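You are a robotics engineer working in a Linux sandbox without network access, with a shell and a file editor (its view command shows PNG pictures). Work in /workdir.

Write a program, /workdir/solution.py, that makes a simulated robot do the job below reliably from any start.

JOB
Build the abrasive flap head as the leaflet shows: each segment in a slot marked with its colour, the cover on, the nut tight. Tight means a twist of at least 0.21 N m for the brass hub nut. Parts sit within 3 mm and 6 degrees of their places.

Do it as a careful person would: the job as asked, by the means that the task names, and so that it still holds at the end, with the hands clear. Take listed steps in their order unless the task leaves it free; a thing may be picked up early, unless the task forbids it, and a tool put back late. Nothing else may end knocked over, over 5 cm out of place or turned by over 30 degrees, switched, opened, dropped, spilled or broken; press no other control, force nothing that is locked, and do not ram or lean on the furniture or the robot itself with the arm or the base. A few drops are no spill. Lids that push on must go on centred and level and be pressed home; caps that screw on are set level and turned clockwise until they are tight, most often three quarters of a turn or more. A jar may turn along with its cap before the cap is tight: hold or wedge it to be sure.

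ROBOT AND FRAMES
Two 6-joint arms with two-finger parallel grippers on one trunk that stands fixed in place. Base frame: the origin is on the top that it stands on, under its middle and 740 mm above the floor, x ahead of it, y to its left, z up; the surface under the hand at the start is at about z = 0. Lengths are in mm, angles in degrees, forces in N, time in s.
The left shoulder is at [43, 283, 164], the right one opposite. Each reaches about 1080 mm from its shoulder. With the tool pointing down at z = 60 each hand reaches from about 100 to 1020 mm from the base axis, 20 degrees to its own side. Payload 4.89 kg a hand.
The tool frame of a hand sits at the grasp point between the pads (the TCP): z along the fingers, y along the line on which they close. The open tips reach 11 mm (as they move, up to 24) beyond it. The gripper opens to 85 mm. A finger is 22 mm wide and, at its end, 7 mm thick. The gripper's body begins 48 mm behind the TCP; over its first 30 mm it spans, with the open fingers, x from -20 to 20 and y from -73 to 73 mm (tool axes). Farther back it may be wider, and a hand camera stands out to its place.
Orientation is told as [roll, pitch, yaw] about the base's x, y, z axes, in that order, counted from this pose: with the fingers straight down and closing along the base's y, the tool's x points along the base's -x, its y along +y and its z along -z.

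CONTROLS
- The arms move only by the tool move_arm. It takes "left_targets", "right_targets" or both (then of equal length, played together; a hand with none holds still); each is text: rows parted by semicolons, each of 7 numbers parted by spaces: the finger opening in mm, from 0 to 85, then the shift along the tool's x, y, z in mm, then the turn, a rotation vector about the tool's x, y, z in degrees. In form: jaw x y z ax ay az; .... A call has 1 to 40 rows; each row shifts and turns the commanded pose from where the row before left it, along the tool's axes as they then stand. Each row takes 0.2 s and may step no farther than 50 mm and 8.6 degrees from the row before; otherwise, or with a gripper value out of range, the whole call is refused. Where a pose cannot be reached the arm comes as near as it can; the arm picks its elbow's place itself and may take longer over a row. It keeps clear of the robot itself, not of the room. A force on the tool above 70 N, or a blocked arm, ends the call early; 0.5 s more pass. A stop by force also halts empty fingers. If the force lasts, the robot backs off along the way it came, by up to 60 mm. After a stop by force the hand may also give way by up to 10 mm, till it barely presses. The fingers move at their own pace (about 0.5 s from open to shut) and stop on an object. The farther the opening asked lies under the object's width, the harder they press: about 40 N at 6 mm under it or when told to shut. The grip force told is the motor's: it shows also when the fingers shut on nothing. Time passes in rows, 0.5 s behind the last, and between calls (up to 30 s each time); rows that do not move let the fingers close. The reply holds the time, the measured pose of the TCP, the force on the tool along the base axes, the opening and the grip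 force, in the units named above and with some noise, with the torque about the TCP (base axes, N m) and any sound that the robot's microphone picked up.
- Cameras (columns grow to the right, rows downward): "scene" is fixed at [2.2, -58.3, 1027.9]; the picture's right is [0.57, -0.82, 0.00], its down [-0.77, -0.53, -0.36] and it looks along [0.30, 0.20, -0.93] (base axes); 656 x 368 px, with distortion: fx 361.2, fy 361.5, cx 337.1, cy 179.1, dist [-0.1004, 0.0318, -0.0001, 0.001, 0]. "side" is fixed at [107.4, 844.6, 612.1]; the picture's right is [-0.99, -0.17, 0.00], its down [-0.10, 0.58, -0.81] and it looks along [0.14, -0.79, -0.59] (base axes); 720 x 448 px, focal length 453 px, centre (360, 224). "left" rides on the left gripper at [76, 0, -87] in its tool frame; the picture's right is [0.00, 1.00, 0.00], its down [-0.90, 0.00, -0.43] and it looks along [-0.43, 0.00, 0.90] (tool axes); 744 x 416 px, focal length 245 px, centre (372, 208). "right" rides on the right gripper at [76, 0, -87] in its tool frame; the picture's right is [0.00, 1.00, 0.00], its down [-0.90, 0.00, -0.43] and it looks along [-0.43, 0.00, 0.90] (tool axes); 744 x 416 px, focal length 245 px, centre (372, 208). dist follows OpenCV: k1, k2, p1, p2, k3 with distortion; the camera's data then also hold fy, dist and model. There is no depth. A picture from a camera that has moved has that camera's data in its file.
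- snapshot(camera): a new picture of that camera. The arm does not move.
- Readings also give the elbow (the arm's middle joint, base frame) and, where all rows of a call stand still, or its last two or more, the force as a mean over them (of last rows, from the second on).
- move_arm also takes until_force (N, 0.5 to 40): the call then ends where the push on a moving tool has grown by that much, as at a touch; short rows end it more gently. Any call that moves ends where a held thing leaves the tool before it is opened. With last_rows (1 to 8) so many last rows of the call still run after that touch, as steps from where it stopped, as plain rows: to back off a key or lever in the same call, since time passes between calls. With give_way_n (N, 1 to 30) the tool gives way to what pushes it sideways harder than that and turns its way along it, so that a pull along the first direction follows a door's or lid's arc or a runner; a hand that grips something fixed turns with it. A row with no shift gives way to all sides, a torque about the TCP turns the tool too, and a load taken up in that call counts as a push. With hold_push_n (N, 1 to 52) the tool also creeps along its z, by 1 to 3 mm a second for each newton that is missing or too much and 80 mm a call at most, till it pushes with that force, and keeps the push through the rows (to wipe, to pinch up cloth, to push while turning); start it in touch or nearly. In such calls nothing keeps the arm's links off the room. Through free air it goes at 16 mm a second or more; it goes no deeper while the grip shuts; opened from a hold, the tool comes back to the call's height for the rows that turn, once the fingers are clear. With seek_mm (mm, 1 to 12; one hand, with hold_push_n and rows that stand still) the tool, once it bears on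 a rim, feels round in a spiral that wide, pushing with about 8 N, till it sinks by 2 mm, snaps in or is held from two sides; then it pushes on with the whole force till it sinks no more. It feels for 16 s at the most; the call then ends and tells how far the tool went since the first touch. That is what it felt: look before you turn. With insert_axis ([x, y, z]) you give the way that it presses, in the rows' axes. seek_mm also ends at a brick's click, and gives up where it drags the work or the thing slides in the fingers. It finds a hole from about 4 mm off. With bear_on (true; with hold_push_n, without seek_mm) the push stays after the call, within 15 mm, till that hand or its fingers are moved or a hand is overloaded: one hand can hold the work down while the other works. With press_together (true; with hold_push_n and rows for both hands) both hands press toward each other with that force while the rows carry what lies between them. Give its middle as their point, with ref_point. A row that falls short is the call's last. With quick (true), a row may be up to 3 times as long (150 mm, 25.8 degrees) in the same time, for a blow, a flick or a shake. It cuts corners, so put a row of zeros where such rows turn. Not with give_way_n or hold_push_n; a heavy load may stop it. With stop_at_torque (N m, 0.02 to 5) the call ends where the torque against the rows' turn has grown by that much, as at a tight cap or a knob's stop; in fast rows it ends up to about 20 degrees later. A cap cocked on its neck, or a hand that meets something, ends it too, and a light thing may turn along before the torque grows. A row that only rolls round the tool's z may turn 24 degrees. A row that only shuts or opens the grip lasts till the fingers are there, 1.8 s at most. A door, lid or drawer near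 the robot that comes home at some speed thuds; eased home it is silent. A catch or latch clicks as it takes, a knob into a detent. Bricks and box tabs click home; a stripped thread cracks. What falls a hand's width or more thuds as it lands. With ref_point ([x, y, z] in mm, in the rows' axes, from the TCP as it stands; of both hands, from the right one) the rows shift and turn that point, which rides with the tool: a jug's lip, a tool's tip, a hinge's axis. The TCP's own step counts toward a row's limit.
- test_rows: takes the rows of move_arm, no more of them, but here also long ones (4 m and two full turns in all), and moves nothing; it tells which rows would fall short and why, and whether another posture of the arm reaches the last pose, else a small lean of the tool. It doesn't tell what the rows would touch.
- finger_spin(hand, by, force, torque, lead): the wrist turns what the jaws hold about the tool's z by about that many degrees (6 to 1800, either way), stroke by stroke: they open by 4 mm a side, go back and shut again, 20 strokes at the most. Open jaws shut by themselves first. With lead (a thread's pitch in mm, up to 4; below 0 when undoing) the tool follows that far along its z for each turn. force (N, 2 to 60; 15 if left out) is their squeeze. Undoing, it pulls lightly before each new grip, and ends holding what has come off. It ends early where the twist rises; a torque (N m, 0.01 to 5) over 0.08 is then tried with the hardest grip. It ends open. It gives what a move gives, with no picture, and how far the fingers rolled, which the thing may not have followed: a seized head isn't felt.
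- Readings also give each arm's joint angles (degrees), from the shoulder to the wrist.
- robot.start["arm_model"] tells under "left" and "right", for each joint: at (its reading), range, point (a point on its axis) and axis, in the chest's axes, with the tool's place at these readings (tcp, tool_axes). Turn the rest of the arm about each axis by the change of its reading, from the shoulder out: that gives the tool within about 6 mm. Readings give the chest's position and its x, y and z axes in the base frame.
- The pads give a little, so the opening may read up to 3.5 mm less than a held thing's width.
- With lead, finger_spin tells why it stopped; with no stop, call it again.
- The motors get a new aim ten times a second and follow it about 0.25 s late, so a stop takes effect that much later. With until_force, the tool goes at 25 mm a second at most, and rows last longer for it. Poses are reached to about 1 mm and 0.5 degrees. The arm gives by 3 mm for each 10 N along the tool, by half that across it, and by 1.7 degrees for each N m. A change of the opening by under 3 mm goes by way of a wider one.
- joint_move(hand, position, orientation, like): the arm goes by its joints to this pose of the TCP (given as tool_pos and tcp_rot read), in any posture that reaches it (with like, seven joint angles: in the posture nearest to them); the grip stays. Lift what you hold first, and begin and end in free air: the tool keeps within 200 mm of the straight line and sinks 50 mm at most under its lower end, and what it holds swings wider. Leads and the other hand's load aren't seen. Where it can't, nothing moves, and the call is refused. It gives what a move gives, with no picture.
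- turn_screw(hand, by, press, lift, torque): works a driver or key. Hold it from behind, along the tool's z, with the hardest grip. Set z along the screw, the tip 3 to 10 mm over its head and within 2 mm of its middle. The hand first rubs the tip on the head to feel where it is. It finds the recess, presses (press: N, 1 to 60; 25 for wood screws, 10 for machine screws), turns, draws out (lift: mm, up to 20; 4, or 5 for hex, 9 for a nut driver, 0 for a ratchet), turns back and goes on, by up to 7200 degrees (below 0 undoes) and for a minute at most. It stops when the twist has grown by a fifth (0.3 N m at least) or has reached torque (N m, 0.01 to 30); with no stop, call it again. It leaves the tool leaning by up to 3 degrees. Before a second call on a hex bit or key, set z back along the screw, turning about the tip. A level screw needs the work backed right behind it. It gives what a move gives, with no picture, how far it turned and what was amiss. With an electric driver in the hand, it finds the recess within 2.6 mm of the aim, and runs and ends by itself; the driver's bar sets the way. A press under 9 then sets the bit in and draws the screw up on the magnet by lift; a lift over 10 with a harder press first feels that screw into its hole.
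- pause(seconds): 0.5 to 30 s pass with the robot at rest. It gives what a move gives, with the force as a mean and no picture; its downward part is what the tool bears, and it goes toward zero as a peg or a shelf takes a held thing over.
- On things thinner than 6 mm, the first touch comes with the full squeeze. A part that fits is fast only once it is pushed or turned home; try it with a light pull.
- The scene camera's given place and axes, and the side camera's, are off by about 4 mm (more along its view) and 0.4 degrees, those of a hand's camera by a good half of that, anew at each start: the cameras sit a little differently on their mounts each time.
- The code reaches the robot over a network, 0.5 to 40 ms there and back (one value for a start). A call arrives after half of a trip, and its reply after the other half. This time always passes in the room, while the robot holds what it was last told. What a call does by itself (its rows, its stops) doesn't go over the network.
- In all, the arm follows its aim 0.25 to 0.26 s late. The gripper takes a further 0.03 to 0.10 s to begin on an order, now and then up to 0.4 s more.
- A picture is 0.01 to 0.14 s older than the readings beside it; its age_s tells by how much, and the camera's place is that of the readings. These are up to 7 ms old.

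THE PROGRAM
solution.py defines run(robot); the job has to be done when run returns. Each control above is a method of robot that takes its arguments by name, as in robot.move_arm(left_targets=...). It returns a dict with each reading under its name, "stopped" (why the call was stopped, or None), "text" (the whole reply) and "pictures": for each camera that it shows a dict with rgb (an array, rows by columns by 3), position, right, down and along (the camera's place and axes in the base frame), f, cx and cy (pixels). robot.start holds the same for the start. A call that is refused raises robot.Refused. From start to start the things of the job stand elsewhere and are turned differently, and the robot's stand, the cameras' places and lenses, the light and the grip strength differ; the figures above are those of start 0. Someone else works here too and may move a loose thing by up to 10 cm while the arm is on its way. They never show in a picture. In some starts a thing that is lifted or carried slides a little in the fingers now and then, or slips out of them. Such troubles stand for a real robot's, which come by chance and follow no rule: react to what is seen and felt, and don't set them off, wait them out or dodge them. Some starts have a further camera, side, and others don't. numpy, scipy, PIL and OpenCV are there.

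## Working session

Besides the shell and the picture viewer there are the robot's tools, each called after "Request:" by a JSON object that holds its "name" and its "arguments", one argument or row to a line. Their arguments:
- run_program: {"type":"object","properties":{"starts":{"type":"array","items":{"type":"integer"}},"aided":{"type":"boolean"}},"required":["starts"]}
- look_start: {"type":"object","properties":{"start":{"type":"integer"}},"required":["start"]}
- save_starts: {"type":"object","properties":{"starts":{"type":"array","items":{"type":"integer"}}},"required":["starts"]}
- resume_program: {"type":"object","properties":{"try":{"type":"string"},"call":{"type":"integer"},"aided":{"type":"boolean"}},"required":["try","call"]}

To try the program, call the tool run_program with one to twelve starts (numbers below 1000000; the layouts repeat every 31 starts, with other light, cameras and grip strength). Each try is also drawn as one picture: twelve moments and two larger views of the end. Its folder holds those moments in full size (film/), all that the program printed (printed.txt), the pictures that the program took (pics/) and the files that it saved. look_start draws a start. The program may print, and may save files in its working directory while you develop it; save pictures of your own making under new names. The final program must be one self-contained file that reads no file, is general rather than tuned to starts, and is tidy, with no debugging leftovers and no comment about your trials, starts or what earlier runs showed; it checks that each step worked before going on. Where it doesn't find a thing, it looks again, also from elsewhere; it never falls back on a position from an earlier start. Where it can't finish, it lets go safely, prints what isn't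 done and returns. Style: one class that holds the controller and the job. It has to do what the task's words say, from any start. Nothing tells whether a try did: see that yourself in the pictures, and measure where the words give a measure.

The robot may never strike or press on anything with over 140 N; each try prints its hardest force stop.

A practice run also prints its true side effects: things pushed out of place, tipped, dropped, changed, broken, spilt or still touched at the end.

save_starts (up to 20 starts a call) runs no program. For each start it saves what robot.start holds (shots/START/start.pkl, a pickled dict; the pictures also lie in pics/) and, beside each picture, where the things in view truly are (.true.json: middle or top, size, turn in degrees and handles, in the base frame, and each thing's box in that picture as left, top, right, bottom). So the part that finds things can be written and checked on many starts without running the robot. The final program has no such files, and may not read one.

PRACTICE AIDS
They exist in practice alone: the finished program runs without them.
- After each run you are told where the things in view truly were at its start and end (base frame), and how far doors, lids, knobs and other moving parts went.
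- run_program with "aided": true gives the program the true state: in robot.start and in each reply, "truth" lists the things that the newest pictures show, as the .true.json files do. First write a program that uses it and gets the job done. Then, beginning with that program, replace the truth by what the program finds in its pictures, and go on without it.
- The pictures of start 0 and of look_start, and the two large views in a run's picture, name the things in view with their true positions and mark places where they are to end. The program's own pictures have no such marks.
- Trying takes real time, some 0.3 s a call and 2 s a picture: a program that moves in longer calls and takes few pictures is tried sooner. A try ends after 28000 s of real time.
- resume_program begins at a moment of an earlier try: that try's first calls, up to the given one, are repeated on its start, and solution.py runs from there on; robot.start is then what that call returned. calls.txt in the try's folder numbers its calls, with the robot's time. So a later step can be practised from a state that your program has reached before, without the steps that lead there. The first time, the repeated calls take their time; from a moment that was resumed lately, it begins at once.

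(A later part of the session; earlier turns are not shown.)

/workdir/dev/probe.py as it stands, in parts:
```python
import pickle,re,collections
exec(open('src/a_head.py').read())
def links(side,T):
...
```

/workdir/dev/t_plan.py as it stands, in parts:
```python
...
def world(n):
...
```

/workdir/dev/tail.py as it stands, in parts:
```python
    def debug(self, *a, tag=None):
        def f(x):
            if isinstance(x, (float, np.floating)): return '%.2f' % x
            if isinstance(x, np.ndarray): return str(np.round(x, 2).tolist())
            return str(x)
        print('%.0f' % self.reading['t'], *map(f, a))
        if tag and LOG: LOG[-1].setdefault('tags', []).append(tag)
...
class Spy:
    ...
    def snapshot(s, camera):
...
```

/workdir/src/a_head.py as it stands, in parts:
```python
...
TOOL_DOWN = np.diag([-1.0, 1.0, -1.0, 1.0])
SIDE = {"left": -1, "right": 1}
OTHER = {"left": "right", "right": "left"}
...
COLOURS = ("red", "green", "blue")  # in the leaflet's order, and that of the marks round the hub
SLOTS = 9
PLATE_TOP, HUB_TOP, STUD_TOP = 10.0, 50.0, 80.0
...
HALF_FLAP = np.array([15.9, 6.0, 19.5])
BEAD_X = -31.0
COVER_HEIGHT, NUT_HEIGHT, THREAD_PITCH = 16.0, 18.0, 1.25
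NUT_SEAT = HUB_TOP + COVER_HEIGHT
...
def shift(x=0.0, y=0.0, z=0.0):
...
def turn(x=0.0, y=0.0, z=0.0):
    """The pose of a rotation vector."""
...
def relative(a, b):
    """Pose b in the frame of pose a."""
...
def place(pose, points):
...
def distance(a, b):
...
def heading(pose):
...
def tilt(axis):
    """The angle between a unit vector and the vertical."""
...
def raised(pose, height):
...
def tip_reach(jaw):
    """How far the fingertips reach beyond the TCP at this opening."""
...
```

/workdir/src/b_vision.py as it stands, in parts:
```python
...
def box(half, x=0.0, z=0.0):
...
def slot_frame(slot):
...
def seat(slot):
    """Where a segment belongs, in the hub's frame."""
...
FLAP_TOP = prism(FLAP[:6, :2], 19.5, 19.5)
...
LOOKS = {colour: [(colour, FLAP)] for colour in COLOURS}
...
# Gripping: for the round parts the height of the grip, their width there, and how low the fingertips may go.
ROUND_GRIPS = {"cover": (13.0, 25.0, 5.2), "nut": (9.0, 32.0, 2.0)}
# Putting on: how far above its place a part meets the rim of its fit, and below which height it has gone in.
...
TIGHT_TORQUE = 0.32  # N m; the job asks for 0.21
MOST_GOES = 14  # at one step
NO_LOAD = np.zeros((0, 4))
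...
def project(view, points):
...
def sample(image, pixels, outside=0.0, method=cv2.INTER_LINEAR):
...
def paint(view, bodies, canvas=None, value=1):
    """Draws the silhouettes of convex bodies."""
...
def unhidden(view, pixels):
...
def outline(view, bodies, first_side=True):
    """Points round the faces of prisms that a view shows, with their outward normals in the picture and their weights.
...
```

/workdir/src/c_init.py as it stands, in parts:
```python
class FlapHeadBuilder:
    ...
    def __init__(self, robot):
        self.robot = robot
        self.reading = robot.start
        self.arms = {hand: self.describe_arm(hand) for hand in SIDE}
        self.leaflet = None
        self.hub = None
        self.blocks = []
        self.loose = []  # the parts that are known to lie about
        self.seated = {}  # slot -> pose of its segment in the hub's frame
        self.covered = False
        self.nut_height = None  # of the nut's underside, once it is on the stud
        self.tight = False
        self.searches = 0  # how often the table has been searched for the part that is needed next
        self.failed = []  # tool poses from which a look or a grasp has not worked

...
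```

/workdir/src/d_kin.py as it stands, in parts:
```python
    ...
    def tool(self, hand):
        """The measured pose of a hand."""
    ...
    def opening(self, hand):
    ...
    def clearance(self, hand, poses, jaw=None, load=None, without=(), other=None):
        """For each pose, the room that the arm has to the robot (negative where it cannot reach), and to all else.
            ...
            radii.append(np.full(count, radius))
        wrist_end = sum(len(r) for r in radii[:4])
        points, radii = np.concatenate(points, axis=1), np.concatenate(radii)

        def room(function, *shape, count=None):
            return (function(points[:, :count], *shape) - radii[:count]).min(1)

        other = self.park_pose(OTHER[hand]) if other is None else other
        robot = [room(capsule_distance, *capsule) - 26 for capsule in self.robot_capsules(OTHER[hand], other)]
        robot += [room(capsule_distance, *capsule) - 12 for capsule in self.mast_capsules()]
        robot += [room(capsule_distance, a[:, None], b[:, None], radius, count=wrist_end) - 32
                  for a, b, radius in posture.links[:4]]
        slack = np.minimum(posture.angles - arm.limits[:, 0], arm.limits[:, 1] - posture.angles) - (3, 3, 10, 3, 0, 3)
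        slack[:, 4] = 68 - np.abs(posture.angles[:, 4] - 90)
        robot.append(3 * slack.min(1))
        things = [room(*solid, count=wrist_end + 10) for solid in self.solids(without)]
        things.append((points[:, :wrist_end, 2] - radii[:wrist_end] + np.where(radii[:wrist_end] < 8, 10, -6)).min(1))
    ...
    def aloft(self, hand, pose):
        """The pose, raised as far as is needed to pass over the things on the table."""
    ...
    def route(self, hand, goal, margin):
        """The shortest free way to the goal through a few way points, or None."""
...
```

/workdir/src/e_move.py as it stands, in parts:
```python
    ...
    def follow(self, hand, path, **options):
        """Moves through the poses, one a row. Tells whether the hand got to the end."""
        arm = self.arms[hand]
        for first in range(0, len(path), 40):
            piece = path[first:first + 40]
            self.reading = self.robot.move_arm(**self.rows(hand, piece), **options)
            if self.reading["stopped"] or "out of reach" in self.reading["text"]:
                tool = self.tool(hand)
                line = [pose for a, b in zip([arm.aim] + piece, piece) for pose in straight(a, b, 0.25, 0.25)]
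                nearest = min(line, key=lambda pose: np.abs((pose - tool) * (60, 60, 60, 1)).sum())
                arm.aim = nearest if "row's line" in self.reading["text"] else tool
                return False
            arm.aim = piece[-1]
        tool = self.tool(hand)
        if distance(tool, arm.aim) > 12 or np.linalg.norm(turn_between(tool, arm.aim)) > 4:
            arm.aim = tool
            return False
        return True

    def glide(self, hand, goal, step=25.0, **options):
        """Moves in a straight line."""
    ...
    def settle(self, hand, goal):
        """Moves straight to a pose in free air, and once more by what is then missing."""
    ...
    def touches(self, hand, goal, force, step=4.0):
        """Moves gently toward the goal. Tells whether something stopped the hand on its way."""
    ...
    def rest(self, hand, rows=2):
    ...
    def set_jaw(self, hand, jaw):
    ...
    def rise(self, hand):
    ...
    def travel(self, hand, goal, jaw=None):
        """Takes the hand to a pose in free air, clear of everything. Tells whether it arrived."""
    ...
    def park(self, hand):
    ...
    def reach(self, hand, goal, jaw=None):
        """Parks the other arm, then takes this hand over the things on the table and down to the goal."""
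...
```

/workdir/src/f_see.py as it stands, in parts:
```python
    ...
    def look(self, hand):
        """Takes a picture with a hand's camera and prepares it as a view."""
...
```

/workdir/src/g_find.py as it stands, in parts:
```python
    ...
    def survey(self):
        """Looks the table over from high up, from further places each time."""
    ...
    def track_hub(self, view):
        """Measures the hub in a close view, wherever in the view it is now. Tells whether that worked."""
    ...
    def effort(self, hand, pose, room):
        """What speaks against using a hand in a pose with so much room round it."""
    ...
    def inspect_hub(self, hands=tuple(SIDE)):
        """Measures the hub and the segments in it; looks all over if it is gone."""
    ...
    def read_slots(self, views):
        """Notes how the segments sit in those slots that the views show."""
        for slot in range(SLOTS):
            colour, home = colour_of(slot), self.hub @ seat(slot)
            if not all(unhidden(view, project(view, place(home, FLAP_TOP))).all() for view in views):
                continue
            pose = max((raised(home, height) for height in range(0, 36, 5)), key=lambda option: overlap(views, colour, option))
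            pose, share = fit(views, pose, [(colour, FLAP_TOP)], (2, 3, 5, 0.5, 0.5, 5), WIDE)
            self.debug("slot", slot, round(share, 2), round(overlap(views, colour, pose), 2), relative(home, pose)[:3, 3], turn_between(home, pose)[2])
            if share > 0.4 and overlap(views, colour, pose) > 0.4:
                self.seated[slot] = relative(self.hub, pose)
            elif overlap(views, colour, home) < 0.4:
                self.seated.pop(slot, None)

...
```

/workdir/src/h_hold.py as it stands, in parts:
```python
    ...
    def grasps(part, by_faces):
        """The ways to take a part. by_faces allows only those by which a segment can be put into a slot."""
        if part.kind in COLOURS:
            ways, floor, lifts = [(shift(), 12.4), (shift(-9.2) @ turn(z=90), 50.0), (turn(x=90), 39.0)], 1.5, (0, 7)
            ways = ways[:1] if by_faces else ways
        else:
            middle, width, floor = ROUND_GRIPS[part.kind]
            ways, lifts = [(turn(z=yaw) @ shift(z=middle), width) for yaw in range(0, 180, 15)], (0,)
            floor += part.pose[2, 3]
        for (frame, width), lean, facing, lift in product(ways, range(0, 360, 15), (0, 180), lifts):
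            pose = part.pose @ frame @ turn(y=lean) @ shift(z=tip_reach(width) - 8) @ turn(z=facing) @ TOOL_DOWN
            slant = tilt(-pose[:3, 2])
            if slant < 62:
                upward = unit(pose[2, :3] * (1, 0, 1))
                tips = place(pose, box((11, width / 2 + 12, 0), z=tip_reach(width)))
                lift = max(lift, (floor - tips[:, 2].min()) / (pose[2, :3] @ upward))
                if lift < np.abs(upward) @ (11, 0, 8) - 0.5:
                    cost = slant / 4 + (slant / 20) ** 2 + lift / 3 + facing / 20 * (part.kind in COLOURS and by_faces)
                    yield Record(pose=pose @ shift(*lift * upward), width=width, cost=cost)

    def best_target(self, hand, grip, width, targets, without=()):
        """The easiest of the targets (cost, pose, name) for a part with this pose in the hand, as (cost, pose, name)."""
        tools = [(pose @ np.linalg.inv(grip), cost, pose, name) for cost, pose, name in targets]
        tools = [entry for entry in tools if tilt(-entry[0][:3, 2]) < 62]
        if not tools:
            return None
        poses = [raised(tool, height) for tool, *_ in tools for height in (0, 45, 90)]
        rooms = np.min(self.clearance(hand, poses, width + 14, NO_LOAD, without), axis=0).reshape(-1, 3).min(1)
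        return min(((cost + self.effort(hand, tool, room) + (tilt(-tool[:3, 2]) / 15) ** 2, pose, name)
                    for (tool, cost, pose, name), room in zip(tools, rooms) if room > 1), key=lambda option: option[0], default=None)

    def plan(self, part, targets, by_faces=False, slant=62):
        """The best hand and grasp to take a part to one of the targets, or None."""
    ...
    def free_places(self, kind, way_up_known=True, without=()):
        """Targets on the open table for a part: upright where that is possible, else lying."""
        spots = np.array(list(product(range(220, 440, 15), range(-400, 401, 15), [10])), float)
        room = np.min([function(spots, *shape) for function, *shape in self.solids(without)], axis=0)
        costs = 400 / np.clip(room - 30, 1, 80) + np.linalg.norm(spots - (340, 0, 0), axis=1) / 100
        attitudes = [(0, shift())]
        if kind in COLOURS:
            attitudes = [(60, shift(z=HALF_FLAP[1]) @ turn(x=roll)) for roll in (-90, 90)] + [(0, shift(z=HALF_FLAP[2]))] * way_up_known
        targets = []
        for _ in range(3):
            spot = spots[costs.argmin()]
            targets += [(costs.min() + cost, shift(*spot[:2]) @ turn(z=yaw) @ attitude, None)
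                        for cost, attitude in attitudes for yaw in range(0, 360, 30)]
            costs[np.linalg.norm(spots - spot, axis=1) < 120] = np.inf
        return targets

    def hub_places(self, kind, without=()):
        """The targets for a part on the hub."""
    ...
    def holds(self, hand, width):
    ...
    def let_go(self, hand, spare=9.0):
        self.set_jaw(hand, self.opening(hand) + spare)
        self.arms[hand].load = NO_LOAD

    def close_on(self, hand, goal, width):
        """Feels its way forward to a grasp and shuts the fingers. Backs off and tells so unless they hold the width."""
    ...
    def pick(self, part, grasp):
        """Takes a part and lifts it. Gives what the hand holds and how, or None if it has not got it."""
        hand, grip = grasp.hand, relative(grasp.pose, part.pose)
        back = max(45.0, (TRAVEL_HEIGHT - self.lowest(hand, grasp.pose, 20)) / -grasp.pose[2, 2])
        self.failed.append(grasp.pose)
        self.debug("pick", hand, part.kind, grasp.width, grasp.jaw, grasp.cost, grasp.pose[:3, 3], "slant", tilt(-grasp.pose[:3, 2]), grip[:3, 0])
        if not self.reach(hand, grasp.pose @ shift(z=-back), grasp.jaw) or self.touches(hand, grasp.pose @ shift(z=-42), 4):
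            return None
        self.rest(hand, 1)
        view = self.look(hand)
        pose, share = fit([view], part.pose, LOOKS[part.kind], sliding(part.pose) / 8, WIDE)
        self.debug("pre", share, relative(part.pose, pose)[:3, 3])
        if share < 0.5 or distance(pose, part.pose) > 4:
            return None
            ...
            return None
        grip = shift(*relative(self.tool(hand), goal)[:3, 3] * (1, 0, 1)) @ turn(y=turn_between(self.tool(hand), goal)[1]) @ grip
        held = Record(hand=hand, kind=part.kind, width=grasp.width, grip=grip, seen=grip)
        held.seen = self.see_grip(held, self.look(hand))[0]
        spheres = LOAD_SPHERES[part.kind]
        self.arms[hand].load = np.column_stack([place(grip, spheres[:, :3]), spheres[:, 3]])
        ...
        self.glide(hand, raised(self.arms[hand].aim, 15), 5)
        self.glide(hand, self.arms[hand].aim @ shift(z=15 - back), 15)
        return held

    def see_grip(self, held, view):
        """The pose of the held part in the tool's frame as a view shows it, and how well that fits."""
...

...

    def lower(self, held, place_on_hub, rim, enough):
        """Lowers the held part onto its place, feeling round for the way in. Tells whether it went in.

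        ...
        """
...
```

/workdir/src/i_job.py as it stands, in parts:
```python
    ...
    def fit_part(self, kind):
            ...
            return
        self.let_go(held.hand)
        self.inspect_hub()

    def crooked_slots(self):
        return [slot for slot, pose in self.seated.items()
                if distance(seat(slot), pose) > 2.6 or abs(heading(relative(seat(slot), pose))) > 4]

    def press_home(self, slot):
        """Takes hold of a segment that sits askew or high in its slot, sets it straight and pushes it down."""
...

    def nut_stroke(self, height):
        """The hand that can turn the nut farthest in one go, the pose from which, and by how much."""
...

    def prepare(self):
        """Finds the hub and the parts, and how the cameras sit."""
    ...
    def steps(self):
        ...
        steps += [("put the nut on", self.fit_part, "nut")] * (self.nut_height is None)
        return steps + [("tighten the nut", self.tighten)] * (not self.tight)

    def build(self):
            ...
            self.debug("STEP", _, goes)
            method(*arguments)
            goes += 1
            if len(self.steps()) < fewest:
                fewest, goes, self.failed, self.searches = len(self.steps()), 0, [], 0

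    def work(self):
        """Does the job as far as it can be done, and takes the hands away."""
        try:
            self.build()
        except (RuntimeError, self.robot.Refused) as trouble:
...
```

```bash
cd /workdir && cp -r src src_v2 && python3 - <<'E'
import re
def sub(f,a,b,n=1):
    s=open(f).read(); assert s.count(a)>=1,(f,a); open(f,'w').write(s.replace(a,b) if n==0 else s.replace(a,b,n))
def between(f,a,b,new):
    s=open(f).read(); i=s.index(a); j=s.index(b,i); open(f,'w').write(s[:i]+new+s[j:])

# constants
between('src/b_vision.py','ROUND_GRIPS =','MOST_GOES','''ROUND_GRIPS = {"cover": (13.0, 25.0, 5.2), "nut": (9.0, NUT_WIDTH, 2.0)}
# Putting on: how far above its place a part meets the rim of its fit, and below which height it has gone in.
ENTRIES = {colour: (HUB_TOP - PLATE_TOP, 28.0) for colour in COLOURS}
ENTRIES.update(cover=(STUD_TOP - HUB_TOP, 20.0), nut=(STUD_TOP - NUT_SEAT, 10.0))
NUT_GRIP_HEIGHT = 26.0  # of the TCP above the nut's underside
SNUG_TORQUE, TIGHT_TORQUE, FIRM_TORQUE = 0.13, 0.21, 0.36  # N m: the nut bears on the cover, is tight, is amply tight
''')
sub('src/a_head.py','COVER_HEIGHT, NUT_HEIGHT, THREAD_PITCH = 16.0, 18.0, 1.25','COVER_HEIGHT, NUT_HEIGHT, NUT_WIDTH, THREAD_PITCH = 16.0, 18.0, 32.0, 1.25')
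sub('src/c_init.py','        self.tight = False\n','        self.snug = self.tight = False\n        self.fallen = None  # the kind of a part that has slipped out of the fingers and has not been looked for yet\n')
sub('src/d_kin.py','*capsule) - 26 for','*capsule) - 32 for')

# slips
sub('src/e_move.py','''            if self.reading["stopped"] or "out of reach"''','''            if len(arm.load) and (self.opening(hand) < 2 or "left the tool" in self.reading["text"]):
                arm.aim, arm.load = self.tool(hand), NO_LOAD
                raise RuntimeError("a part has slipped out of the fingers")
            if self.reading["stopped"] or "out of reach"''')
sub('src/h_hold.py','''        self.set_jaw(hand, self.opening(hand) + spare)
        self.arms[hand].load = NO_LOAD
''','''        self.arms[hand].load = NO_LOAD
        self.set_jaw(hand, self.opening(hand) + spare)
''')
sub('src/h_hold.py','''        held = Record(hand=hand, kind=part.kind, width=grasp.width, grip=grip, seen=grip)
        held.seen = self.see_grip(held, self.look(hand))[0]
''','')
sub('src/h_hold.py','''15 - back), 15)
        return held
''','''15 - back), 15)
        return Record(hand=hand, kind=part.kind, width=grasp.width, grip=grip)
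''')
between('src/h_hold.py','    def see_grip','    def lower','''    def has_slid(self, held, view):
        """Whether a view shows the held part's outline clearly lower in the fingers than where it was gripped."""
        half = self.opening(held.hand) / 2
        fingers = paint(view, [place(view.tool @ shift(y=side * (half + 11)), box((12, 12, 45), z=-20)) for side in (-1, 1)])

        def sharpness(depth):
            pose, total = raised(view.tool @ held.grip, -depth), 0.0
            for layer, body in LOOKS[held.kind]:
                points, normals, weights = outline(view, [place(pose, body)], layer not in COLOURS)
                pixels = project(view, points)
                inside, outside = (sample(view.layers[layer], pixels + side * normals) for side in (-1.5, 1.5))
                weights = weights * (sample(fingers, pixels) == 0) * normals[:, 1] ** 2
                total += weights @ np.tanh((inside - outside) / 10) / (weights.sum() + 1)
            return total

        self.debug("grip", max(map(sharpness, np.arange(3, 20, 0.5))), max(map(sharpness, np.arange(-2, 3, 0.5))), tag=("grip", dict(vars(held))))
        return max(map(sharpness, np.arange(3, 20, 0.5))) > max(map(sharpness, np.arange(-2, 3, 0.5))) + 0.2

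    def put_down(self, held, way_up_known=True):
        """Sets the held part on the open table."""
        hand = held.hand
        for _ in range(3):
            target = self.best_target(hand, held.grip, held.width, self.free_places(held.kind, way_up_known))
            if target is None:
                break
            goal = target[1] @ np.linalg.inv(held.grip)
            self.failed.append(goal)
            self.debug("put down", target[0], target[1][:3, 3], tilt(target[1][:3, 2]))
            if self.reach(hand, raised(goal, 30)):
                self.touches(hand, raised(goal, -6), 3, 2)
                self.debug("down", self.tool(hand)[2, 3] - goal[2, 3])
                self.let_go(hand, 14)
                self.rise(hand)
                self.loose.append(Record(kind=held.kind, pose=target[1], measured=False, sight=1))
                return
        raise RuntimeError("there is no room to set a part down")

    def bring_over_hub(self, held):
        """Takes the held part over its place on the hub. Gives that place, as measured from there.

        Gives None if the place cannot be seen or reached, or if the part has slid in the fingers.
        """
        hand = held.hand
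        for _ in range(4):
            target = self.best_target(hand, held.grip, held.width, self.hub_places(held.kind))
            if target is None:
                return None
            before, place_on_hub = self.hub, relative(self.hub, target[1])
            hover = raised(self.aloft(hand, target[1] @ np.linalg.inv(held.grip)), 8)
            if held.kind not in COLOURS:
                hover = hover @ shift(-55, 0, -15)
            for height in (0, 200):
                if not self.reach(hand, raised(hover, height)):
                    return None
                view = self.look(hand)
                if self.track_hub(view):
                    break
            else:
                return None
            if height == 0 and distance(before, self.hub) < 5 and abs(heading(relative(before, self.hub))) < 5:
                return None if self.has_slid(held, view) else self.hub @ place_on_hub
        return None

''')
# grasps
sub('src/h_hold.py','''            ways, floor, lifts = [(shift(), 12.4), (shift(-9.2) @ turn(z=90), 50.0), (turn(x=90), 39.0)], 1.5, (0, 7)
            ways = ways[:1] if by_faces else ways
''','''            ways, floor, lifts = [(shift(), 12.4, 0)], 1.5, (0, 7)
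            if not by_faces:
                ways += [(shift(-9.2, 0, aside) @ turn(z=90), 50.0, abs(aside)) for aside in (0, -12, 12)]
                ways += [(shift(aside) @ turn(x=90), 39.0, abs(aside)) for aside in (0, -18, 10)]
''')
sub('src/h_hold.py','shift(z=middle), width) for yaw','shift(z=middle), width, 0) for yaw')
sub('src/h_hold.py','for (frame, width), lean','for (frame, width, aside), lean')
sub('src/h_hold.py','+ lift / 3 + facing','+ lift / 3 + aside + facing')
sub('src/h_hold.py','''        tools = [entry for entry in tools if tilt(-entry[0][:3, 2]) < 62]
''','''        tips = box((11, width / 2 + 7, 0), z=tip_reach(width))
        tools = [entry for entry in tools if tilt(-entry[0][:3, 2]) < 62 and place(entry[0], tips)[:, 2].min() > 0.5]
''')
sub('src/h_hold.py','''            targets += [(costs.min() + cost, shift(*spot[:2]) @ turn(z=yaw) @ attitude, None)
                        for cost, attitude in attitudes for yaw in range(0, 360, 30)]
''','''            for (cost, attitude), yaw in product(attitudes, range(0, 360, 30)):
                pose = shift(*spot[:2]) @ turn(z=yaw) @ attitude
                targets.append((costs.min() + cost + 20 * max(0, pose[0, 2]), pose, None))
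''')
sub('src/g_find.py','''            if not all(unhidden(view, project(view, place(home, FLAP_TOP))).all() for view in views):
''','''            if not all(unhidden(view, project(view, place(home, box((8, 4, 0), z=HALF_FLAP[2])))).all() for view in views):
''')
sub('src/i_job.py','''        self.let_go(held.hand)
        self.inspect_hub()

    def crooked''','''        self.let_go(held.hand)
        if kind in COLOURS:
            slot = min(range(SLOTS), key=lambda slot: distance(self.hub @ seat(slot), place_on_hub))
            self.seated[slot] = seat(slot)
        self.covered = self.covered or kind == "cover" and distance(self.tool(held.hand) @ held.grip, place_on_hub) < 3
        self.inspect_hub()

    def crooked''')
between('src/i_job.py','    def nut_stroke','    def prepare','''    def nut_grasp(self, angle=0.0):
        return self.hub @ shift(z=self.nut_height + NUT_GRIP_HEIGHT) @ TOOL_DOWN @ turn(z=angle)

    def longest_stroke(self):
        """The hand that can turn the nut farthest in one go, the pose from which, and by how much."""
        poses = [self.nut_grasp(angle) for angle in range(0, 360, 8)]
        strokes = []
        for hand in SIDE:
            rooms = [self.clearance(hand, [raised(pose, up) for pose in poses], 50, NO_LOAD, ("hub",)) for up in (-10, 40)]
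            blocked = np.append(np.tile(np.min(rooms, axis=(0, 1)) < 5, 2), True)
            strokes += [(min(8 * blocked[first:].argmax() - 8, 296), -self.effort(hand, pose, 50), hand, pose)
                        for first, pose in enumerate(poses)]
        angle, _, hand, pose = max(strokes, key=lambda stroke: stroke[:2])
        return hand, pose, angle

    def approach_nut(self, hand, start):
        """Brings a hand to the nut and grips it. Tells whether that worked."""
        self.failed.append(start)
        return self.reach(hand, raised(start, 40), NUT_WIDTH + 14) and self.close_on(hand, start, NUT_WIDTH)

    def turn_nut(self, hand, start, angle, step, **options):
        """One clockwise stroke and back with open fingers. Gives how far it went and whether the twist stopped it."""
        arm = self.arms[hand]
        if arm.jaw > 0:
            self.settle(hand, start)
            self.set_jaw(hand, 0)
        before = self.reading[hand + "_joint angles"][-1]
        if self.holds(hand, NUT_WIDTH):
            self.follow(hand, [arm.aim @ turn(z=at) for at in (0, 0, *range(0, angle + 1, step))], **options)
        turned = abs(self.reading[hand + "_joint angles"][-1] - before)
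        resisted = "torque" in (self.reading["stopped"] or "") and distance(self.tool(hand), start) < 6
        self.debug("stroke", options, turned, resisted, self.tool(hand)[:3, 3] - start[:3, 3], self.reading[hand + "_ft_force"], self.reading[hand + "_wrist_torque"], self.opening(hand), self.reading[OTHER[hand] + "_ft_force"], truth=hand)
        self.set_jaw(hand, NUT_WIDTH + 14)
        arm.aim, rows = self.tool(hand), int(turned // 23) + 1
        self.follow(hand, [arm.aim @ turn(z=-turned * row / rows) for row in range(1, rows + 1)])
        return turned, resisted

    def run_nut_down(self):
        """Turns the nut, stroke by stroke, till it bears on the cover."""
        hand, start, stroke = self.longest_stroke()
        way, gone = self.nut_height - NUT_SEAT, 0.0
        if stroke >= 40 and self.approach_nut(hand, start):
            while gone < way + 1.5:
                turned, resisted = self.turn_nut(hand, raised(start, -min(gone, way)), stroke, 8, hold_push_n=5, stop_at_torque=SNUG_TORQUE)
                gone += THREAD_PITCH * turned / 360
                if turned < 30 or resisted and gone > way - 1.5:
                    break
        self.inspect_hub()
        self.snug = gone > 0 and self.nut_height is not None and self.nut_height < NUT_SEAT + 2.5

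    def steadying_plans(self):
        """Ways for one hand to turn the nut while the other presses on a segment: (hand, its pose, the other's pose)."""
        plans = []
        for hand, slot, aside in product(SIDE, range(SLOTS), (0, -25, 25)):
            stroke = [self.nut_grasp(angle - aside - 360 / SLOTS * slot) for angle in (-30, 0, 30)]
            presses = [self.hub @ slot_frame(slot) @ shift(48, 0, PLATE_TOP + 2 * HALF_FLAP[2]) @ turn(z=aside) @ turn(y=slant)
                       @ turn(z=180) @ TOOL_DOWN @ shift(-11, 0, -tip_reach(0)) for slant in (45, 52, 58)]
            room = np.min(self.clearance(hand, stroke + [raised(stroke[0], 40)], 50, NO_LOAD, ("hub",)))
            if room < 5:
                continue
            poses = presses + [raised(press, 10) @ shift(z=-70) for press in presses]
            rooms = [*self.clearance(OTHER[hand], poses, 0, NO_LOAD, ("hub",))]
            rooms += [self.clearance(OTHER[hand], poses, 0, NO_LOAD, ("hub",), pose)[0] + 22 for pose in stroke]
            for press, free in zip(presses, np.minimum(room, np.reshape(rooms, (-1, len(presses))).min(0))):
                if free > 4:
                    cost = self.effort(hand, stroke[0], room) + self.effort(OTHER[hand], press, free / 3) + abs(aside) / 10
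                    plans.append((cost, hand, stroke[0], press))
        return [plan[1:] for plan in sorted(plans, key=lambda plan: plan[0])]

    def steady_hub(self, hand, press):
        """Presses the hub to the table with shut fingers. Tells whether they bear on it."""
        if not self.travel(hand, raised(press, 10) @ shift(z=-70), 0.0):
            return False
        self.settle(hand, raised(press, 10))
        if not self.touches(hand, raised(press, -8), 5, 2) or distance(self.tool(hand), press) > 5:
            return False
        self.glide(hand, raised(self.arms[hand].aim, -5), 1)
        self.rest(hand)
        self.debug("steady", (self.tool(hand) - press)[:3, 3], self.reading[hand + "_ft_force"])
        return abs(self.reading[hand + "_ft_force"][2]) > 6

    def tighten(self):
        """Tightens the nut while the other hand holds the hub; where that has no room, by pressing on the nut instead."""
        hand, start, press = next(iter(self.steadying_plans()), (*self.longest_stroke()[:2], None))
        tight = False
        if self.approach_nut(hand, start):
            push = {} if press is not None and self.steady_hub(OTHER[hand], press) else {"hold_push_n": 6}
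            for stroke in range(6):
                self.turn_nut(hand, start, 60, 2, stop_at_torque=FIRM_TORQUE, **push)
                tight = stroke > 0 and self.turn_nut(hand, start, 20, 1, stop_at_torque=TIGHT_TORQUE, **push)[1]
                if tight:
                    break
            if press is not None and distance(self.arms[OTHER[hand]].aim, press) < 70:
                self.glide(OTHER[hand], raised(press, 10))
                self.glide(OTHER[hand], raised(press, 10) @ shift(z=-70))
                self.park(OTHER[hand])
        self.inspect_hub()
        self.snug = self.tight = tight and self.nut_height is not None and self.nut_height < NUT_SEAT + 2.5

''')
sub('src/i_job.py','''        return steps + [("tighten''','''        steps += [("run the nut down", self.run_nut_down)] * (not self.snug)
        return steps + [("tighten''')
sub('src/i_job.py','''            method(*arguments)
''','''            try:
                method(*arguments)
            except RuntimeError as trouble:
                if any(len(arm.load) for arm in self.arms.values()):
                    raise
                print("Looking again:", trouble)
                self.survey()
                self.inspect_hub()
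''')
sub('dev/tail.py','def debug(self, *a, tag=None):','''def debug(self, *a, tag=None, truth=None):
        if truth and self.robot.start.get('truth') and (a[3] or 'hold_push_n' not in a[1]):
            t = {t['name']: t for t in self.robot.r.snapshot(camera=truth)['truth']}; self.robot.n += 1
            a = (*a, [t.get(k, {}).get('yaw') for k in ('brass hub nut', 'slotted hub')])''')
E
./build.sh dev/tail.py && cat > dev/t_steady.py <<'E'
import sys
args=sys.argv[1:]
__name__='x'
exec(open('dev/t_plan.py').read())
for n in [int(a) for a in args] or [42 if i==11 else i for i in range(31)]:
    b=world(n);b.loose=[];b.seated={k:seat(k) for k in range(9)};b.covered=True;b.nut_height=66;t0=time.time()
    b.reading=dict(b.reading)
    P=b.steadying_plans();o=''
    if P:
        h,s,p=P[0];o='%s slant %.0f room %s'%(h,tilt(-p[:3,2]),np.ravel(b.clearance(OTHER[h],p,0,NO_LOAD,('hub',),s)))
        b.arms[h].aim=s;o+=' route %s'%(b.route(OTHER[h],raised(p,10)@shift(z=-70),0) is not None)
    print(n,b.hub[:2,3],len(P),o,b.longest_stroke()[::2],'%.1f'%(time.time()-t0))
E
python3 dev/t_steady.py
```

```text
0 [165.  49.] 14 right slant 58 room [-6.24 30.82] route True ('right', 296) 0.5
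1 [297. -46.] 11 left slant 58 room [-6.21 30.82] route True ('left', 296) 0.5
2 [ 366. -321.] 10 right slant 58 room [-6.13 30.82] route True ('right', 296) 0.5
3 [383.   4.] 17 right slant 58 room [-6.21 30.82] route True ('right', 296) 0.5
4 [129. -91.] 15 right slant 58 room [-6.18 19.85] route True ('right', 296) 0.5
5 [257.  48.] 18 left slant 58 room [-6.18 30.82] route True ('left', 296) 0.4
6 [ 299. -153.] 12 right slant 52 room [-6.3  39.48] route True ('right', 296) 0.5
7 [218. -42.] 13 left slant 58 room [-6.16 30.82] route True ('left', 296) 0.4
8 [263.  17.] 10 left slant 58 room [-6.16 30.82] route True ('left', 296) 0.5
9 [ 355. -199.] 14 right slant 58 room [-6.21 30.82] route True ('right', 296) 0.5
10 [240. -42.] 11 right slant 58 room [-6.21 30.82] route True ('right', 296) 0.5
42 [306. 213.] 12 right slant 58 room [-6.21 30.82] route True ('left', np.int64(296)) 0.4
12 [361. -45.] 12 right slant 58 room [-6.27 30.82] route True ('right', 296) 0.5
13 [ 360. -140.] 12 right slant 58 room [-6.13 30.82] route True ('right', 296) 0.5
14 [319. -28.] 13 right slant 58 room [-6.21 30.82] route True ('right', 296) 0.4
15 [ 363. -173.] 11 right slant 58 room [-6.18 30.82] route True ('right', 296) 0.5
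16 [330.  67.] 13 left slant 58 room [-6.1  30.82] route True ('left', 296) 0.4
17 [260. -90.] 18 left slant 58 room [-6.16 30.82] route True ('left', 296) 0.4
18 [100. 118.] 8 left slant 58 room [-6.13 30.82] route True ('left', 296) 0.3
19 [240. -74.] 12 left slant 58 room [-6.16 30.82] route True ('left', 296) 0.4
20 [135.  -1.] 14 left slant 58 room [-6.21 30.82] route True ('left', 296) 0.4
21 [167.  76.] 16 right slant 58 room [-6.24 30.82] route True ('right', 296) 0.4
22 [322.  14.] 8 right slant 58 room [-6.16 30.82] route True ('right', 296) 0.4
23 [ 369. -104.] 18 right slant 58 room [-6.24 30.82] route True ('right', 296) 0.5
24 [230.  64.] 14 left slant 58 room [-6.16 30.82] route True ('left', 296) 0.5
25 [234. -36.] 13 left slant 58 room [-6.18 30.82] route True ('left', 296) 0.4
26 [163. -89.] 15 right slant 58 room [-6.16 18.29] route True ('right', 296) 0.4
27 [ 303. -107.] 8 right slant 58 room [-6.18 30.82] route True ('right', 296) 0.4
28 [369. -72.] 13 right slant 52 room [-6.33 45.57] route True ('right', 296) 0.4
29 [262.  61.] 12 left slant 58 room [-6.21 30.82] route True ('left', 296) 0.4
30 [252. -21.] 13 right slant 58 room [-6.18 30.82] route True ('right', 296) 0.5
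```

```bash
cd /workdir && timeout 560 python3 dev/t_plan.py 2>&1 | grep -E "FAIL|NOVIEW|NOGRASP|Error" | cut -c1-420
```

```text
20 [135.  -1.] 0 red[390, 73]: l s15  c27 | red[298, 313]: move(r w12 s0 c28)l s30  c43 | green[413, -110]: move(r w50 s0 c24)move(r w50 s0 c23)move(r w50 s0 c23)FAIL | blue[305, -265]: move(l w50 s0 c27)move(l w50 s0 c23)move(l w50 s0 c23)FAIL t18
22 [322.  14.] 0 red[111, 289]: move(l w50 s45 c49)l s30  c33 | green[195, 481]: move(l w39 s29 c103)move(l w50 s14 c93)move(l w50 s14 c92)FAIL | blue[103, 189]: l s15  c27 | blue[217, -292]: r s15  c33 t26
```

Request:
{"name": "run_program", "arguments": {
  "starts": [7,9,0,3],
  "aided": true
}}

```text
start 7: the program ran to its end; ended at 939 s after 581 calls; force stops 0; side effects: none; picture: runs/021_start7/film.png
truly, at the start (base frame, mm): slotted hub middle [218.0, -42.0, 40.0], turned -89.0 degrees; coarse abrasive segment middle [251.0, 101.0, 20.0], turned 0.0 degrees; medium abrasive segment middle [250.0, 290.0, 20.0], turned 133.0 degrees; fine abrasive segment middle [316.0, 153.0, 20.0], turned -157.0 degrees; coarse abrasive segment middle [168.0, -368.0, 32.0], turned 75.0 degrees; medium abrasive segment middle [165.0, 58.0, 20.0], turned 159.0 degrees; fine abrasive segment middle [321.0, 14.0, 20.0], turned 0.0 degrees; coarse abrasive segment middle [103.0, 174.0, 20.0], turned 119.0 degrees; medium abrasive segment middle [220.0, -189.0, 20.0], turned -69.0 degrees; fine abrasive segment middle [371.0, -107.0, 20.0], turned 72.0 degrees; hub cover middle [64.0, -131.0, 8.0], turned 65.0 degrees; brass hub nut middle [364.0, 280.0, 9.0], turned -73.0 degrees; flap head leaflet middle [532.0, -11.0, 133.0], turned -97.0 degrees
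truly, at the end (base frame, mm): slotted hub middle [217.0, -41.0, 40.0], turned -134.0 degrees; coarse abrasive segment middle [259.0, -29.0, 30.0], turned 17.0 degrees; medium abrasive segment middle [173.0, -38.0, 30.0], turned 176.0 degrees; fine abrasive segment middle [213.0, 2.0, 30.0], turned 96.0 degrees; coarse abrasive segment middle [205.0, -85.0, 30.0], turned -104.0 degrees; medium abrasive segment middle [236.0, -80.0, 30.0], turned -64.0 degrees; fine abrasive segment middle [257.0, -59.0, 30.0], turned -24.0 degrees; coarse abrasive segment middle [185.0, -11.0, 30.0], turned 136.0 degrees; medium abrasive segment middle [242.0, -5.0, 30.0], turned 56.0 degrees; fine abrasive segment middle [181.0, -67.0, 30.0], turned -144.0 degrees; hub cover middle [217.0, -40.0, 58.0], turned -128.0 degrees; brass hub nut middle [217.0, -41.0, 75.0], turned -168.0 degrees

start 9: the program ran to its end; ended at 817 s after 507 calls; force stops 0; side effects: none; picture: runs/021_start9/film.png
truly, at the start (base frame, mm): slotted hub middle [355.0, -199.0, 40.0], turned -171.0 degrees; coarse abrasive segment middle [301.0, 48.0, 20.0], turned -178.0 degrees; medium abrasive segment middle [328.0, -1.0, 20.0], turned -91.0 degrees; fine abrasive segment middle [275.0, 339.0, 20.0], turned -117.0 degrees; coarse abrasive segment middle [210.0, -189.0, 20.0], turned 98.0 degrees; medium abrasive segment middle [325.0, 168.0, 20.0], turned 174.0 degrees; fine abrasive segment middle [225.0, -42.0, 20.0], turned 38.0 degrees; coarse abrasive segment middle [394.0, 134.0, 20.0], turned 168.0 degrees; medium abrasive segment middle [361.0, -363.0, 20.0], turned 169.0 degrees; fine abrasive segment middle [168.0, -250.0, 20.0], turned -135.0 degrees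; hub cover middle [140.0, -62.0, 8.0], turned -11.0 degrees; brass hub nut middle [124.0, 99.0, 9.0], turned -85.0 degrees; flap head leaflet middle [560.0, -3.0, 133.0], turned -82.0 degrees; ribbed block middle [230.0, -320.0, 10.0], turned -90.0 degrees
truly, at the end (base frame, mm): slotted hub middle [341.0, -283.0, 40.0], turned 52.0 degrees; coarse abrasive segment middle [300.0, -300.0, 30.0], turned -156.0 degrees; medium abrasive segment middle [320.0, -322.0, 30.0], turned -117.0 degrees; fine abrasive segment middle [372.0, -254.0, 30.0], turned 45.0 degrees; coarse abrasive segment middle [376.0, -311.0, 30.0], turned -39.0 degrees; medium abrasive segment middle [317.0, -246.0, 30.0], turned 123.0 degrees; fine abrasive segment middle [350.0, -327.0, 30.0], turned -77.0 degrees; coarse abrasive segment middle [347.0, -240.0, 30.0], turned 82.0 degrees; medium abrasive segment middle [384.0, -283.0, 30.0], turned 1.0 degrees; fine abrasive segment middle [298.0, -269.0, 30.0], turned 162.0 degrees; hub cover middle [341.0, -282.0, 58.0], turned -125.0 degrees; brass hub nut middle [341.0, -283.0, 75.0], turned -126.0 degrees

start 0: the program ran to its end; ended at 730 s after 480 calls; force stops 0; side effects: none; picture: runs/021_start0/film.png
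truly, at the start (base frame, mm): slotted hub middle [165.0, 49.0, 40.0], turned 140.0 degrees; coarse abrasive segment middle [298.0, 401.0, 20.0], turned 112.0 degrees; medium abrasive segment middle [296.0, 258.0, 20.0], turned -180.0 degrees; fine abrasive segment middle [179.0, 385.0, 6.0], turned -6.0 degrees; coarse abrasive segment middle [362.0, -49.0, 20.0], turned 160.0 degrees; medium abrasive segment middle [193.0, 440.0, 6.0], turned 128.0 degrees; fine abrasive segment middle [436.0, -177.0, 20.0], turned 105.0 degrees; coarse abrasive segment middle [331.0, 57.0, 20.0], turned 52.0 degrees; medium abrasive segment middle [134.0, -204.0, 20.0], turned 62.0 degrees; fine abrasive segment middle [317.0, -286.0, 20.0], turned 126.0 degrees; hub cover middle [142.0, -102.0, 8.0], turned -157.0 degrees; brass hub nut middle [338.0, 183.0, 9.0], turned 89.0 degrees; flap head leaflet middle [574.0, 83.0, 133.0], turned -94.0 degrees; ribbed block middle [230.0, -220.0, 10.0], turned -90.0 degrees
truly, at the end (base frame, mm): slotted hub middle [165.0, 50.0, 40.0], turned 141.0 degrees; coarse abrasive segment middle [122.0, 57.0, 30.0], turned 171.0 degrees; medium abrasive segment middle [128.0, 28.0, 30.0], turned -150.0 degrees; fine abrasive segment middle [179.0, 385.0, 6.0], turned -6.0 degrees; coarse abrasive segment middle [180.0, 9.0, 30.0], turned -70.0 degrees; medium abrasive segment middle [165.0, 93.0, 30.0], turned 90.0 degrees; fine abrasive segment middle [208.0, 58.0, 30.0], turned 10.0 degrees; coarse abrasive segment middle [192.0, 84.0, 30.0], turned 51.0 degrees; medium abrasive segment middle [203.0, 27.0, 30.0], turned -29.0 degrees; fine abrasive segment middle [151.0, 9.0, 30.0], turned -110.0 degrees; hub cover middle [142.0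, -102.0, 8.0], turned -157.0 degrees; brass hub nut middle [338.0, 183.0, 9.0], turned 89.0 degrees

start 3: the program ran to its end; ended at 1115 s after 654 calls; force stops 0; side effects: none; picture: runs/021_start3/film.png
truly, at the start (base frame, mm): slotted hub middle [383.0, 4.0, 40.0], turned 92.0 degrees; coarse abrasive segment middle [208.0, 398.0, 20.0], turned -4.0 degrees; medium abrasive segment middle [412.0, 192.0, 20.0], turned 45.0 degrees; fine abrasive segment middle [167.0, 83.0, 12.0], turned 140.0 degrees; coarse abrasive segment middle [437.0, -103.0, 20.0], turned -105.0 degrees; medium abrasive segment middle [363.0, 168.0, 20.0], turned 68.0 degrees; fine abrasive segment middle [343.0, -291.0, 20.0], turned 117.0 degrees; coarse abrasive segment middle [299.0, 421.0, 20.0], turned 153.0 degrees; medium abrasive segment middle [150.0, -54.0, 20.0], turned -137.0 degrees; fine abrasive segment middle [133.0, -267.0, 20.0], turned 17.0 degrees; hub cover middle [51.0, -91.0, 8.0], turned 84.0 degrees; brass hub nut middle [277.0, 155.0, 9.0], turned 139.0 degrees; flap head leaflet middle [577.0, -25.0, 133.0], turned -94.0 degrees
truly, at the end (base frame, mm): slotted hub middle [381.0, 2.0, 40.0], turned 37.0 degrees; coarse abrasive segment middle [408.0, -34.0, 30.0], turned -53.0 degrees; medium abrasive segment middle [424.0, -7.0, 30.0], turned -12.0 degrees; fine abrasive segment middle [421.0, 22.0, 30.0], turned 28.0 degrees; coarse abrasive segment middle [338.0, -3.0, 30.0], turned -173.0 degrees; medium abrasive segment middle [367.0, 44.0, 30.0], turned 108.0 degrees; fine abrasive segment middle [345.0, 26.0, 30.0], turned 148.0 degrees; coarse abrasive segment middle [398.0, 42.0, 30.0], turned 68.0 degrees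; medium abrasive segment middle [352.0, -31.0, 30.0], turned -133.0 degrees; fine abrasive segment middle [380.0, -43.0, 30.0], turned -92.0 degrees; hub cover middle [381.0, 2.0, 58.0], turned -58.0 degrees; brass hub nut middle [381.0, 2.0, 75.0], turned -26.0 degrees
```

```bash
cd /workdir && python3 dev/sum.py 021; for s in 7 9 3; do echo == $s; grep -E " (stroke|steady|nut) |STEP (run|tight)" runs/021_start$s/printed.txt | grep -v "measure\|pick" | sed "s/{'hold_push_n': 5, 'stop_at_torque'//; s/{'stop_at_torque'//" | cut -c1-150; done
```

```text
021_start0 put 90:red#1 326:green#1 put 392:green#2 491:blue#1 501:blue#2 565:blue#1 574:blue#2 633:blue#1 642:blue#2 652:blue#3 661:blue#4 669:blue#5 679:blue#6 686:blue#7 692:blue#8 696:blue#9 702:blue#10 708:blue#11 714:blue#12 719:blue#13 Not done: put a blue segment in, put the cover on, put the nut on, run the nut down, tight
021_start3 376:blue#1 put 413:blue#2 526:blue#1 putL !!581.2 stopped in row 3 (left hand): the held thing left the tool; the commanded pose is now the measured one {; 599:blue#2 putL 686:blue#3 put 754:blue#4 1071:red!#1 1092:blue!#2 The flap head is built.
021_start7 148:red#1 put 189:red#2 put 224:red#3 put 456:blue#1 887:red!#1 909:green!#2 The flap head is built.
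021_start9 + 792:red!#1 The flap head is built.
== 7
628 nut 0.30 [0.03, 0.01, 60.09] 0.18
628 STEP put the nut on 0
678 nut 0.96 [0.11, -0.15, 73.58] 0.29
678 STEP run the nut down 0
702 stroke : 0.13} 295.70 False [0.64, 0.35, -2.38] [-1.6, 1.5, 6.0] [0.02, 0.02, 0.0] 31.80 [0.5, -0.1, 0.0]
718 stroke : 0.13} 296.30 False [-0.56, 0.45, -2.45] [-4.1, 2.2, 3.5] [-0.02, -0.02, 0.04] 30.90 [0.4, 0.6, -0.2]
734 stroke : 0.13} 295.80 False [0.84, 0.15, -0.52] [-0.9, 1.6, 5.7] [0.02, 0.03, -0.01] 31.10 [0.1, 0.1, -1.2]
750 stroke : 0.13} 296.10 False [0.24, 0.15, -1.89] [-1.2, 0.3, 4.6] [0.03, 0.01, 0.05] 30.90 [0.8, 0.9, 0.3]
766 stroke : 0.13} 296.30 False [0.24, 0.15, -2.17] [-0.9, 5.4, 6.3] [-0.01, 0.04, 0.02] 31.30 [-0.6, 0.4, -0.1]
782 stroke : 0.13} 296.00 False [0.34, -0.05, -1.54] [1.1, 3.5, 5.2] [0.02, -0.07, 0.02] 31.00 [0.2, -0.6, -0.3]
797 stroke : 0.13} 296.00 False [0.04, 0.15, -2.31] [0.2, 1.3, 3.8] [0.01, -0.05, 0.03] 31.00 [-0.5, 0.7, -0.5]
809 stroke : 0.13} 88.60 True [-0.96, 0.05, -0.78] [1.2, 0.0, 0.9] [-0.03, 0.0, 0.02] 30.70 [-0.3, -0.1, -0.1] [-114.0, -91.0]
824 nut 0.89 [0.2, -0.38, 66.29] 0.07
824 STEP tighten the nut 0
845 steady [-0.55, -1.68, -0.55] [-1.8, -1.9, 22.4]
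850 stroke : 0.36} 18.50 True [0.16, 0.48, 1.11] [1.8, 0.6, -0.1] [0.02, -0.01, -0.06] 31.30 [0.6, -0.1, 2.5] [-123.0, -91.0]
863 stroke : 0.36} 60.00 False [0.26, 0.58, -0.99] [1.3, 3.1, -0.3] [0.01, -0.01, 0.03] 31.20 [0.0, -1.2, -0.2] [-163.0, -130.0]
871 stroke : 0.21} 4.90 True [1.26, -0.82, -0.49] [-0.5, 0.5, -0.1] [0.02, -0.08, -0.04] 31.30 [-0.4, -1.0, 0.3] [-168.0, -135.0]
887 nut 0.88 [0.15, -0.24, 65.67] 0.36
891 nut 0.88 [-0.08, -0.21, 65.28] 0.51
909 nut 0.90 [0.16, -0.19, 65.92] 0.60
912 nut 0.89 [0.1, -0.17, 65.88] 0.64
933 nut 0.89 [0.12, -0.25, 65.75] 0.47
== 9
497 nut 0.21 [0.87, 0.66, 62.84] 0.32
497 STEP put the nut on 0
548 nut 0.96 [0.05, -0.06, 73.47] 0.66
548 STEP run the nut down 0
573 stroke : 0.13} 295.80 False [2.92, 0.17, -0.57] [5.9, -1.7, 3.6] [0.01, 0.03, 0.02] 31.00 [0.1, -1.0, -0.8]
589 stroke : 0.13} 295.70 False [-0.98, -0.23, -0.55] [-1.3, -0.7, 3.2] [-0.01, 0.01, 0.03] 31.20 [0.5, 0.1, 1.5]
604 stroke : 0.13} 296.00 False [-0.08, -0.23, -1.32] [0.5, 4.1, 3.8] [-0.05, 0.01, 0.04] 31.10 [0.7, -0.8, 0.3]
620 stroke : 0.13} 296.00 False [-0.78, 0.67, -0.69] [-1.1, -0.1, 6.4] [0.0, 0.04, 0.04] 31.30 [-0.2, -0.9, -0.2]
636 stroke : 0.13} 295.50 False [2.22, 0.07, -1.26] [4.8, 2.0, 5.2] [0.01, 0.01, 0.02] 31.60 [0.4, -0.3, 0.0]
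652 stroke : 0.13} 295.90 False [-1.18, 1.57, -1.74] [-7.3, 2.0, 4.8] [0.07, 0.06, 0.02] 32.10 [-0.3, 0.0, -0.2]
668 stroke : 0.13} 295.60 False [2.42, -0.43, -2.51] [6.8, -4.6, 5.0] [-0.09, -0.04, 0.04] 31.50 [-0.1, 0.0, -0.4]
681 stroke : 0.13} 136.70 True [2.32, 0.77, -1.78] [-1.7, 0.6, 2.1] [-0.02, -0.16, -0.07] 31.30 [0.0, -1.3, -0.1] [-14.0, 150.0]
697 nut 0.90 [-0.07, 0.28, 65.79] 0.29
697 STEP tighten the nut 0
723 steady [0.07, -1.23, -0.35] [-2.4, 0.1, 9.8]
729 stroke : 0.36} 21.60 True [-0.12, -1.61, 1.01] [0.8, -0.8, -1.0] [0.13, -0.02, -0.01] 30.80 [-0.1, -0.3, 0.3] [-27.0, 149.0]
742 stroke : 0.36} 59.80 False [1.28, -0.41, -0.79] [-0.1, 0.9, 0.0] [-0.04, 0.0, -0.02] 31.40 [-0.2, -0.1, 0.6] [-72.0, 105.0]
755 stroke : 0.21} 20.10 False [0.48, -0.71, -0.49] [0.0, 0.1, -2.8] [0.01, -0.04, -0.01] 30.80 [0.5, 0.1, 0.4] [-87.0, 90.0]
769 stroke : 0.36} 59.80 False [-0.82, 0.59, -0.69] [-0.2, -0.4, -3.2] [-0.05, -0.02, -0.01] 30.80 [0.2, -0.1, 1.7] [-125.0, 53.0]
777 stroke : 0.21} 1.40 True [-0.32, 0.39, 0.81] [-1.5, 0.1, 2.4] [0.1, -0.07, 0.01] 30.90 [0.1, -0.2, 0.1] [-126.0, 52.0]
792 nut 0.92 [0.39, 0.1, 65.67] 0.80
796 nut 0.91 [0.35, 0.23, 65.89] 0.78
814 nut 0.93 [0.28, 0.2, 65.93] 0.64
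== 3
848 nut 0.13 [0.28, -0.06, 60.92] 0.13
848 STEP put the nut on 0
884 nut 0.87 [0.58, -0.07, 73.33] 0.41
884 STEP run the nut down 0
905 stroke : 0.13} 295.50 False [0.31, -0.37, -1.02] [-2.3, -1.3, 5.4] [-0.01, -0.01, 0.03] 32.10 [0.4, 0.3, -1.3]
921 stroke : 0.13} 295.60 False [-0.09, 0.13, -0.6] [0.0, -2.2, 5.6] [-0.01, 0.04, 0.05] 31.90 [0.2, -0.5, -1.2]
937 stroke : 0.13} 296.20 False [0.21, 0.23, -2.07] [-1.1, 3.1, 4.8] [-0.06, 0.05, 0.03] 31.80 [1.1, -0.5, -0.3]
953 stroke : 0.13} 296.00 False [0.01, -0.87, -0.44] [-1.1, -0.4, 4.6] [-0.04, 0.09, 0.02] 31.40 [0.6, -0.4, 0.3]
969 stroke : 0.13} 295.90 False [-0.09, 1.53, -1.52] [-1.7, 3.3, 4.8] [-0.02, 0.03, 0.04] 31.20 [-0.4, -0.9, -0.9]
985 stroke : 0.13} 296.10 False [-0.09, 0.23, -0.89] [-0.8, -0.1, 3.2] [-0.05, -0.21, 0.02] 31.70 [0.5, -0.3, 0.2]
999 stroke : 0.13} 296.00 False [0.31, 0.73, -1.66] [-1.9, 1.5, 4.6] [0.14, 0.04, 0.0] 31.70 [0.1, 0.1, -0.6]
1011 stroke : 0.13} 95.30 True [-0.29, -0.17, -0.13] [-1.0, -1.4, 0.8] [0.06, 0.0, -0.06] 32.00 [-0.4, -0.5, 0.3] [45.0, 91.0]
1017 nut 0.88 [-0.04, 0.17, 65.77] 0.18
1017 STEP tighten the nut 0
1035 steady [0.94, -0.62, -0.45] [0.8, -0.2, 12.1]
1040 stroke : 0.36} 16.70 True [-0.14, -0.03, -0.27] [-0.9, -0.4, 0.1] [0.04, -0.02, -0.13] 31.80 [-0.1, -0.1, 0.7] [28.0, 91.0]
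1053 stroke : 0.36} 59.80 False [-0.24, 0.07, -0.77] [-1.3, -1.6, 0.4] [0.07, -0.01, 0.06] 30.70 [0.9, 0.1, 1.0] [-24.0, 39.0]
1059 stroke : 0.21} 1.70 True [-0.14, -0.23, -0.07] [-0.4, 0.4, 0.0] [0.01, 0.05, -0.03] 30.50 [-0.2, 0.5, 1.0] [-25.0, 38.0]
1071 nut 0.76 [0.22, 0.37, 65.03] 1.11
1076 nut 0.75 [0.03, 0.24, 65.47] 1.18
1092 nut 0.89 [0.14, -0.32, 65.18] 0.16
1096 nut 0.90 [0.15, -0.24, 65.49] 0.03
1111 nut 0.89 [0.19, -0.2, 65.61] 0.30
```

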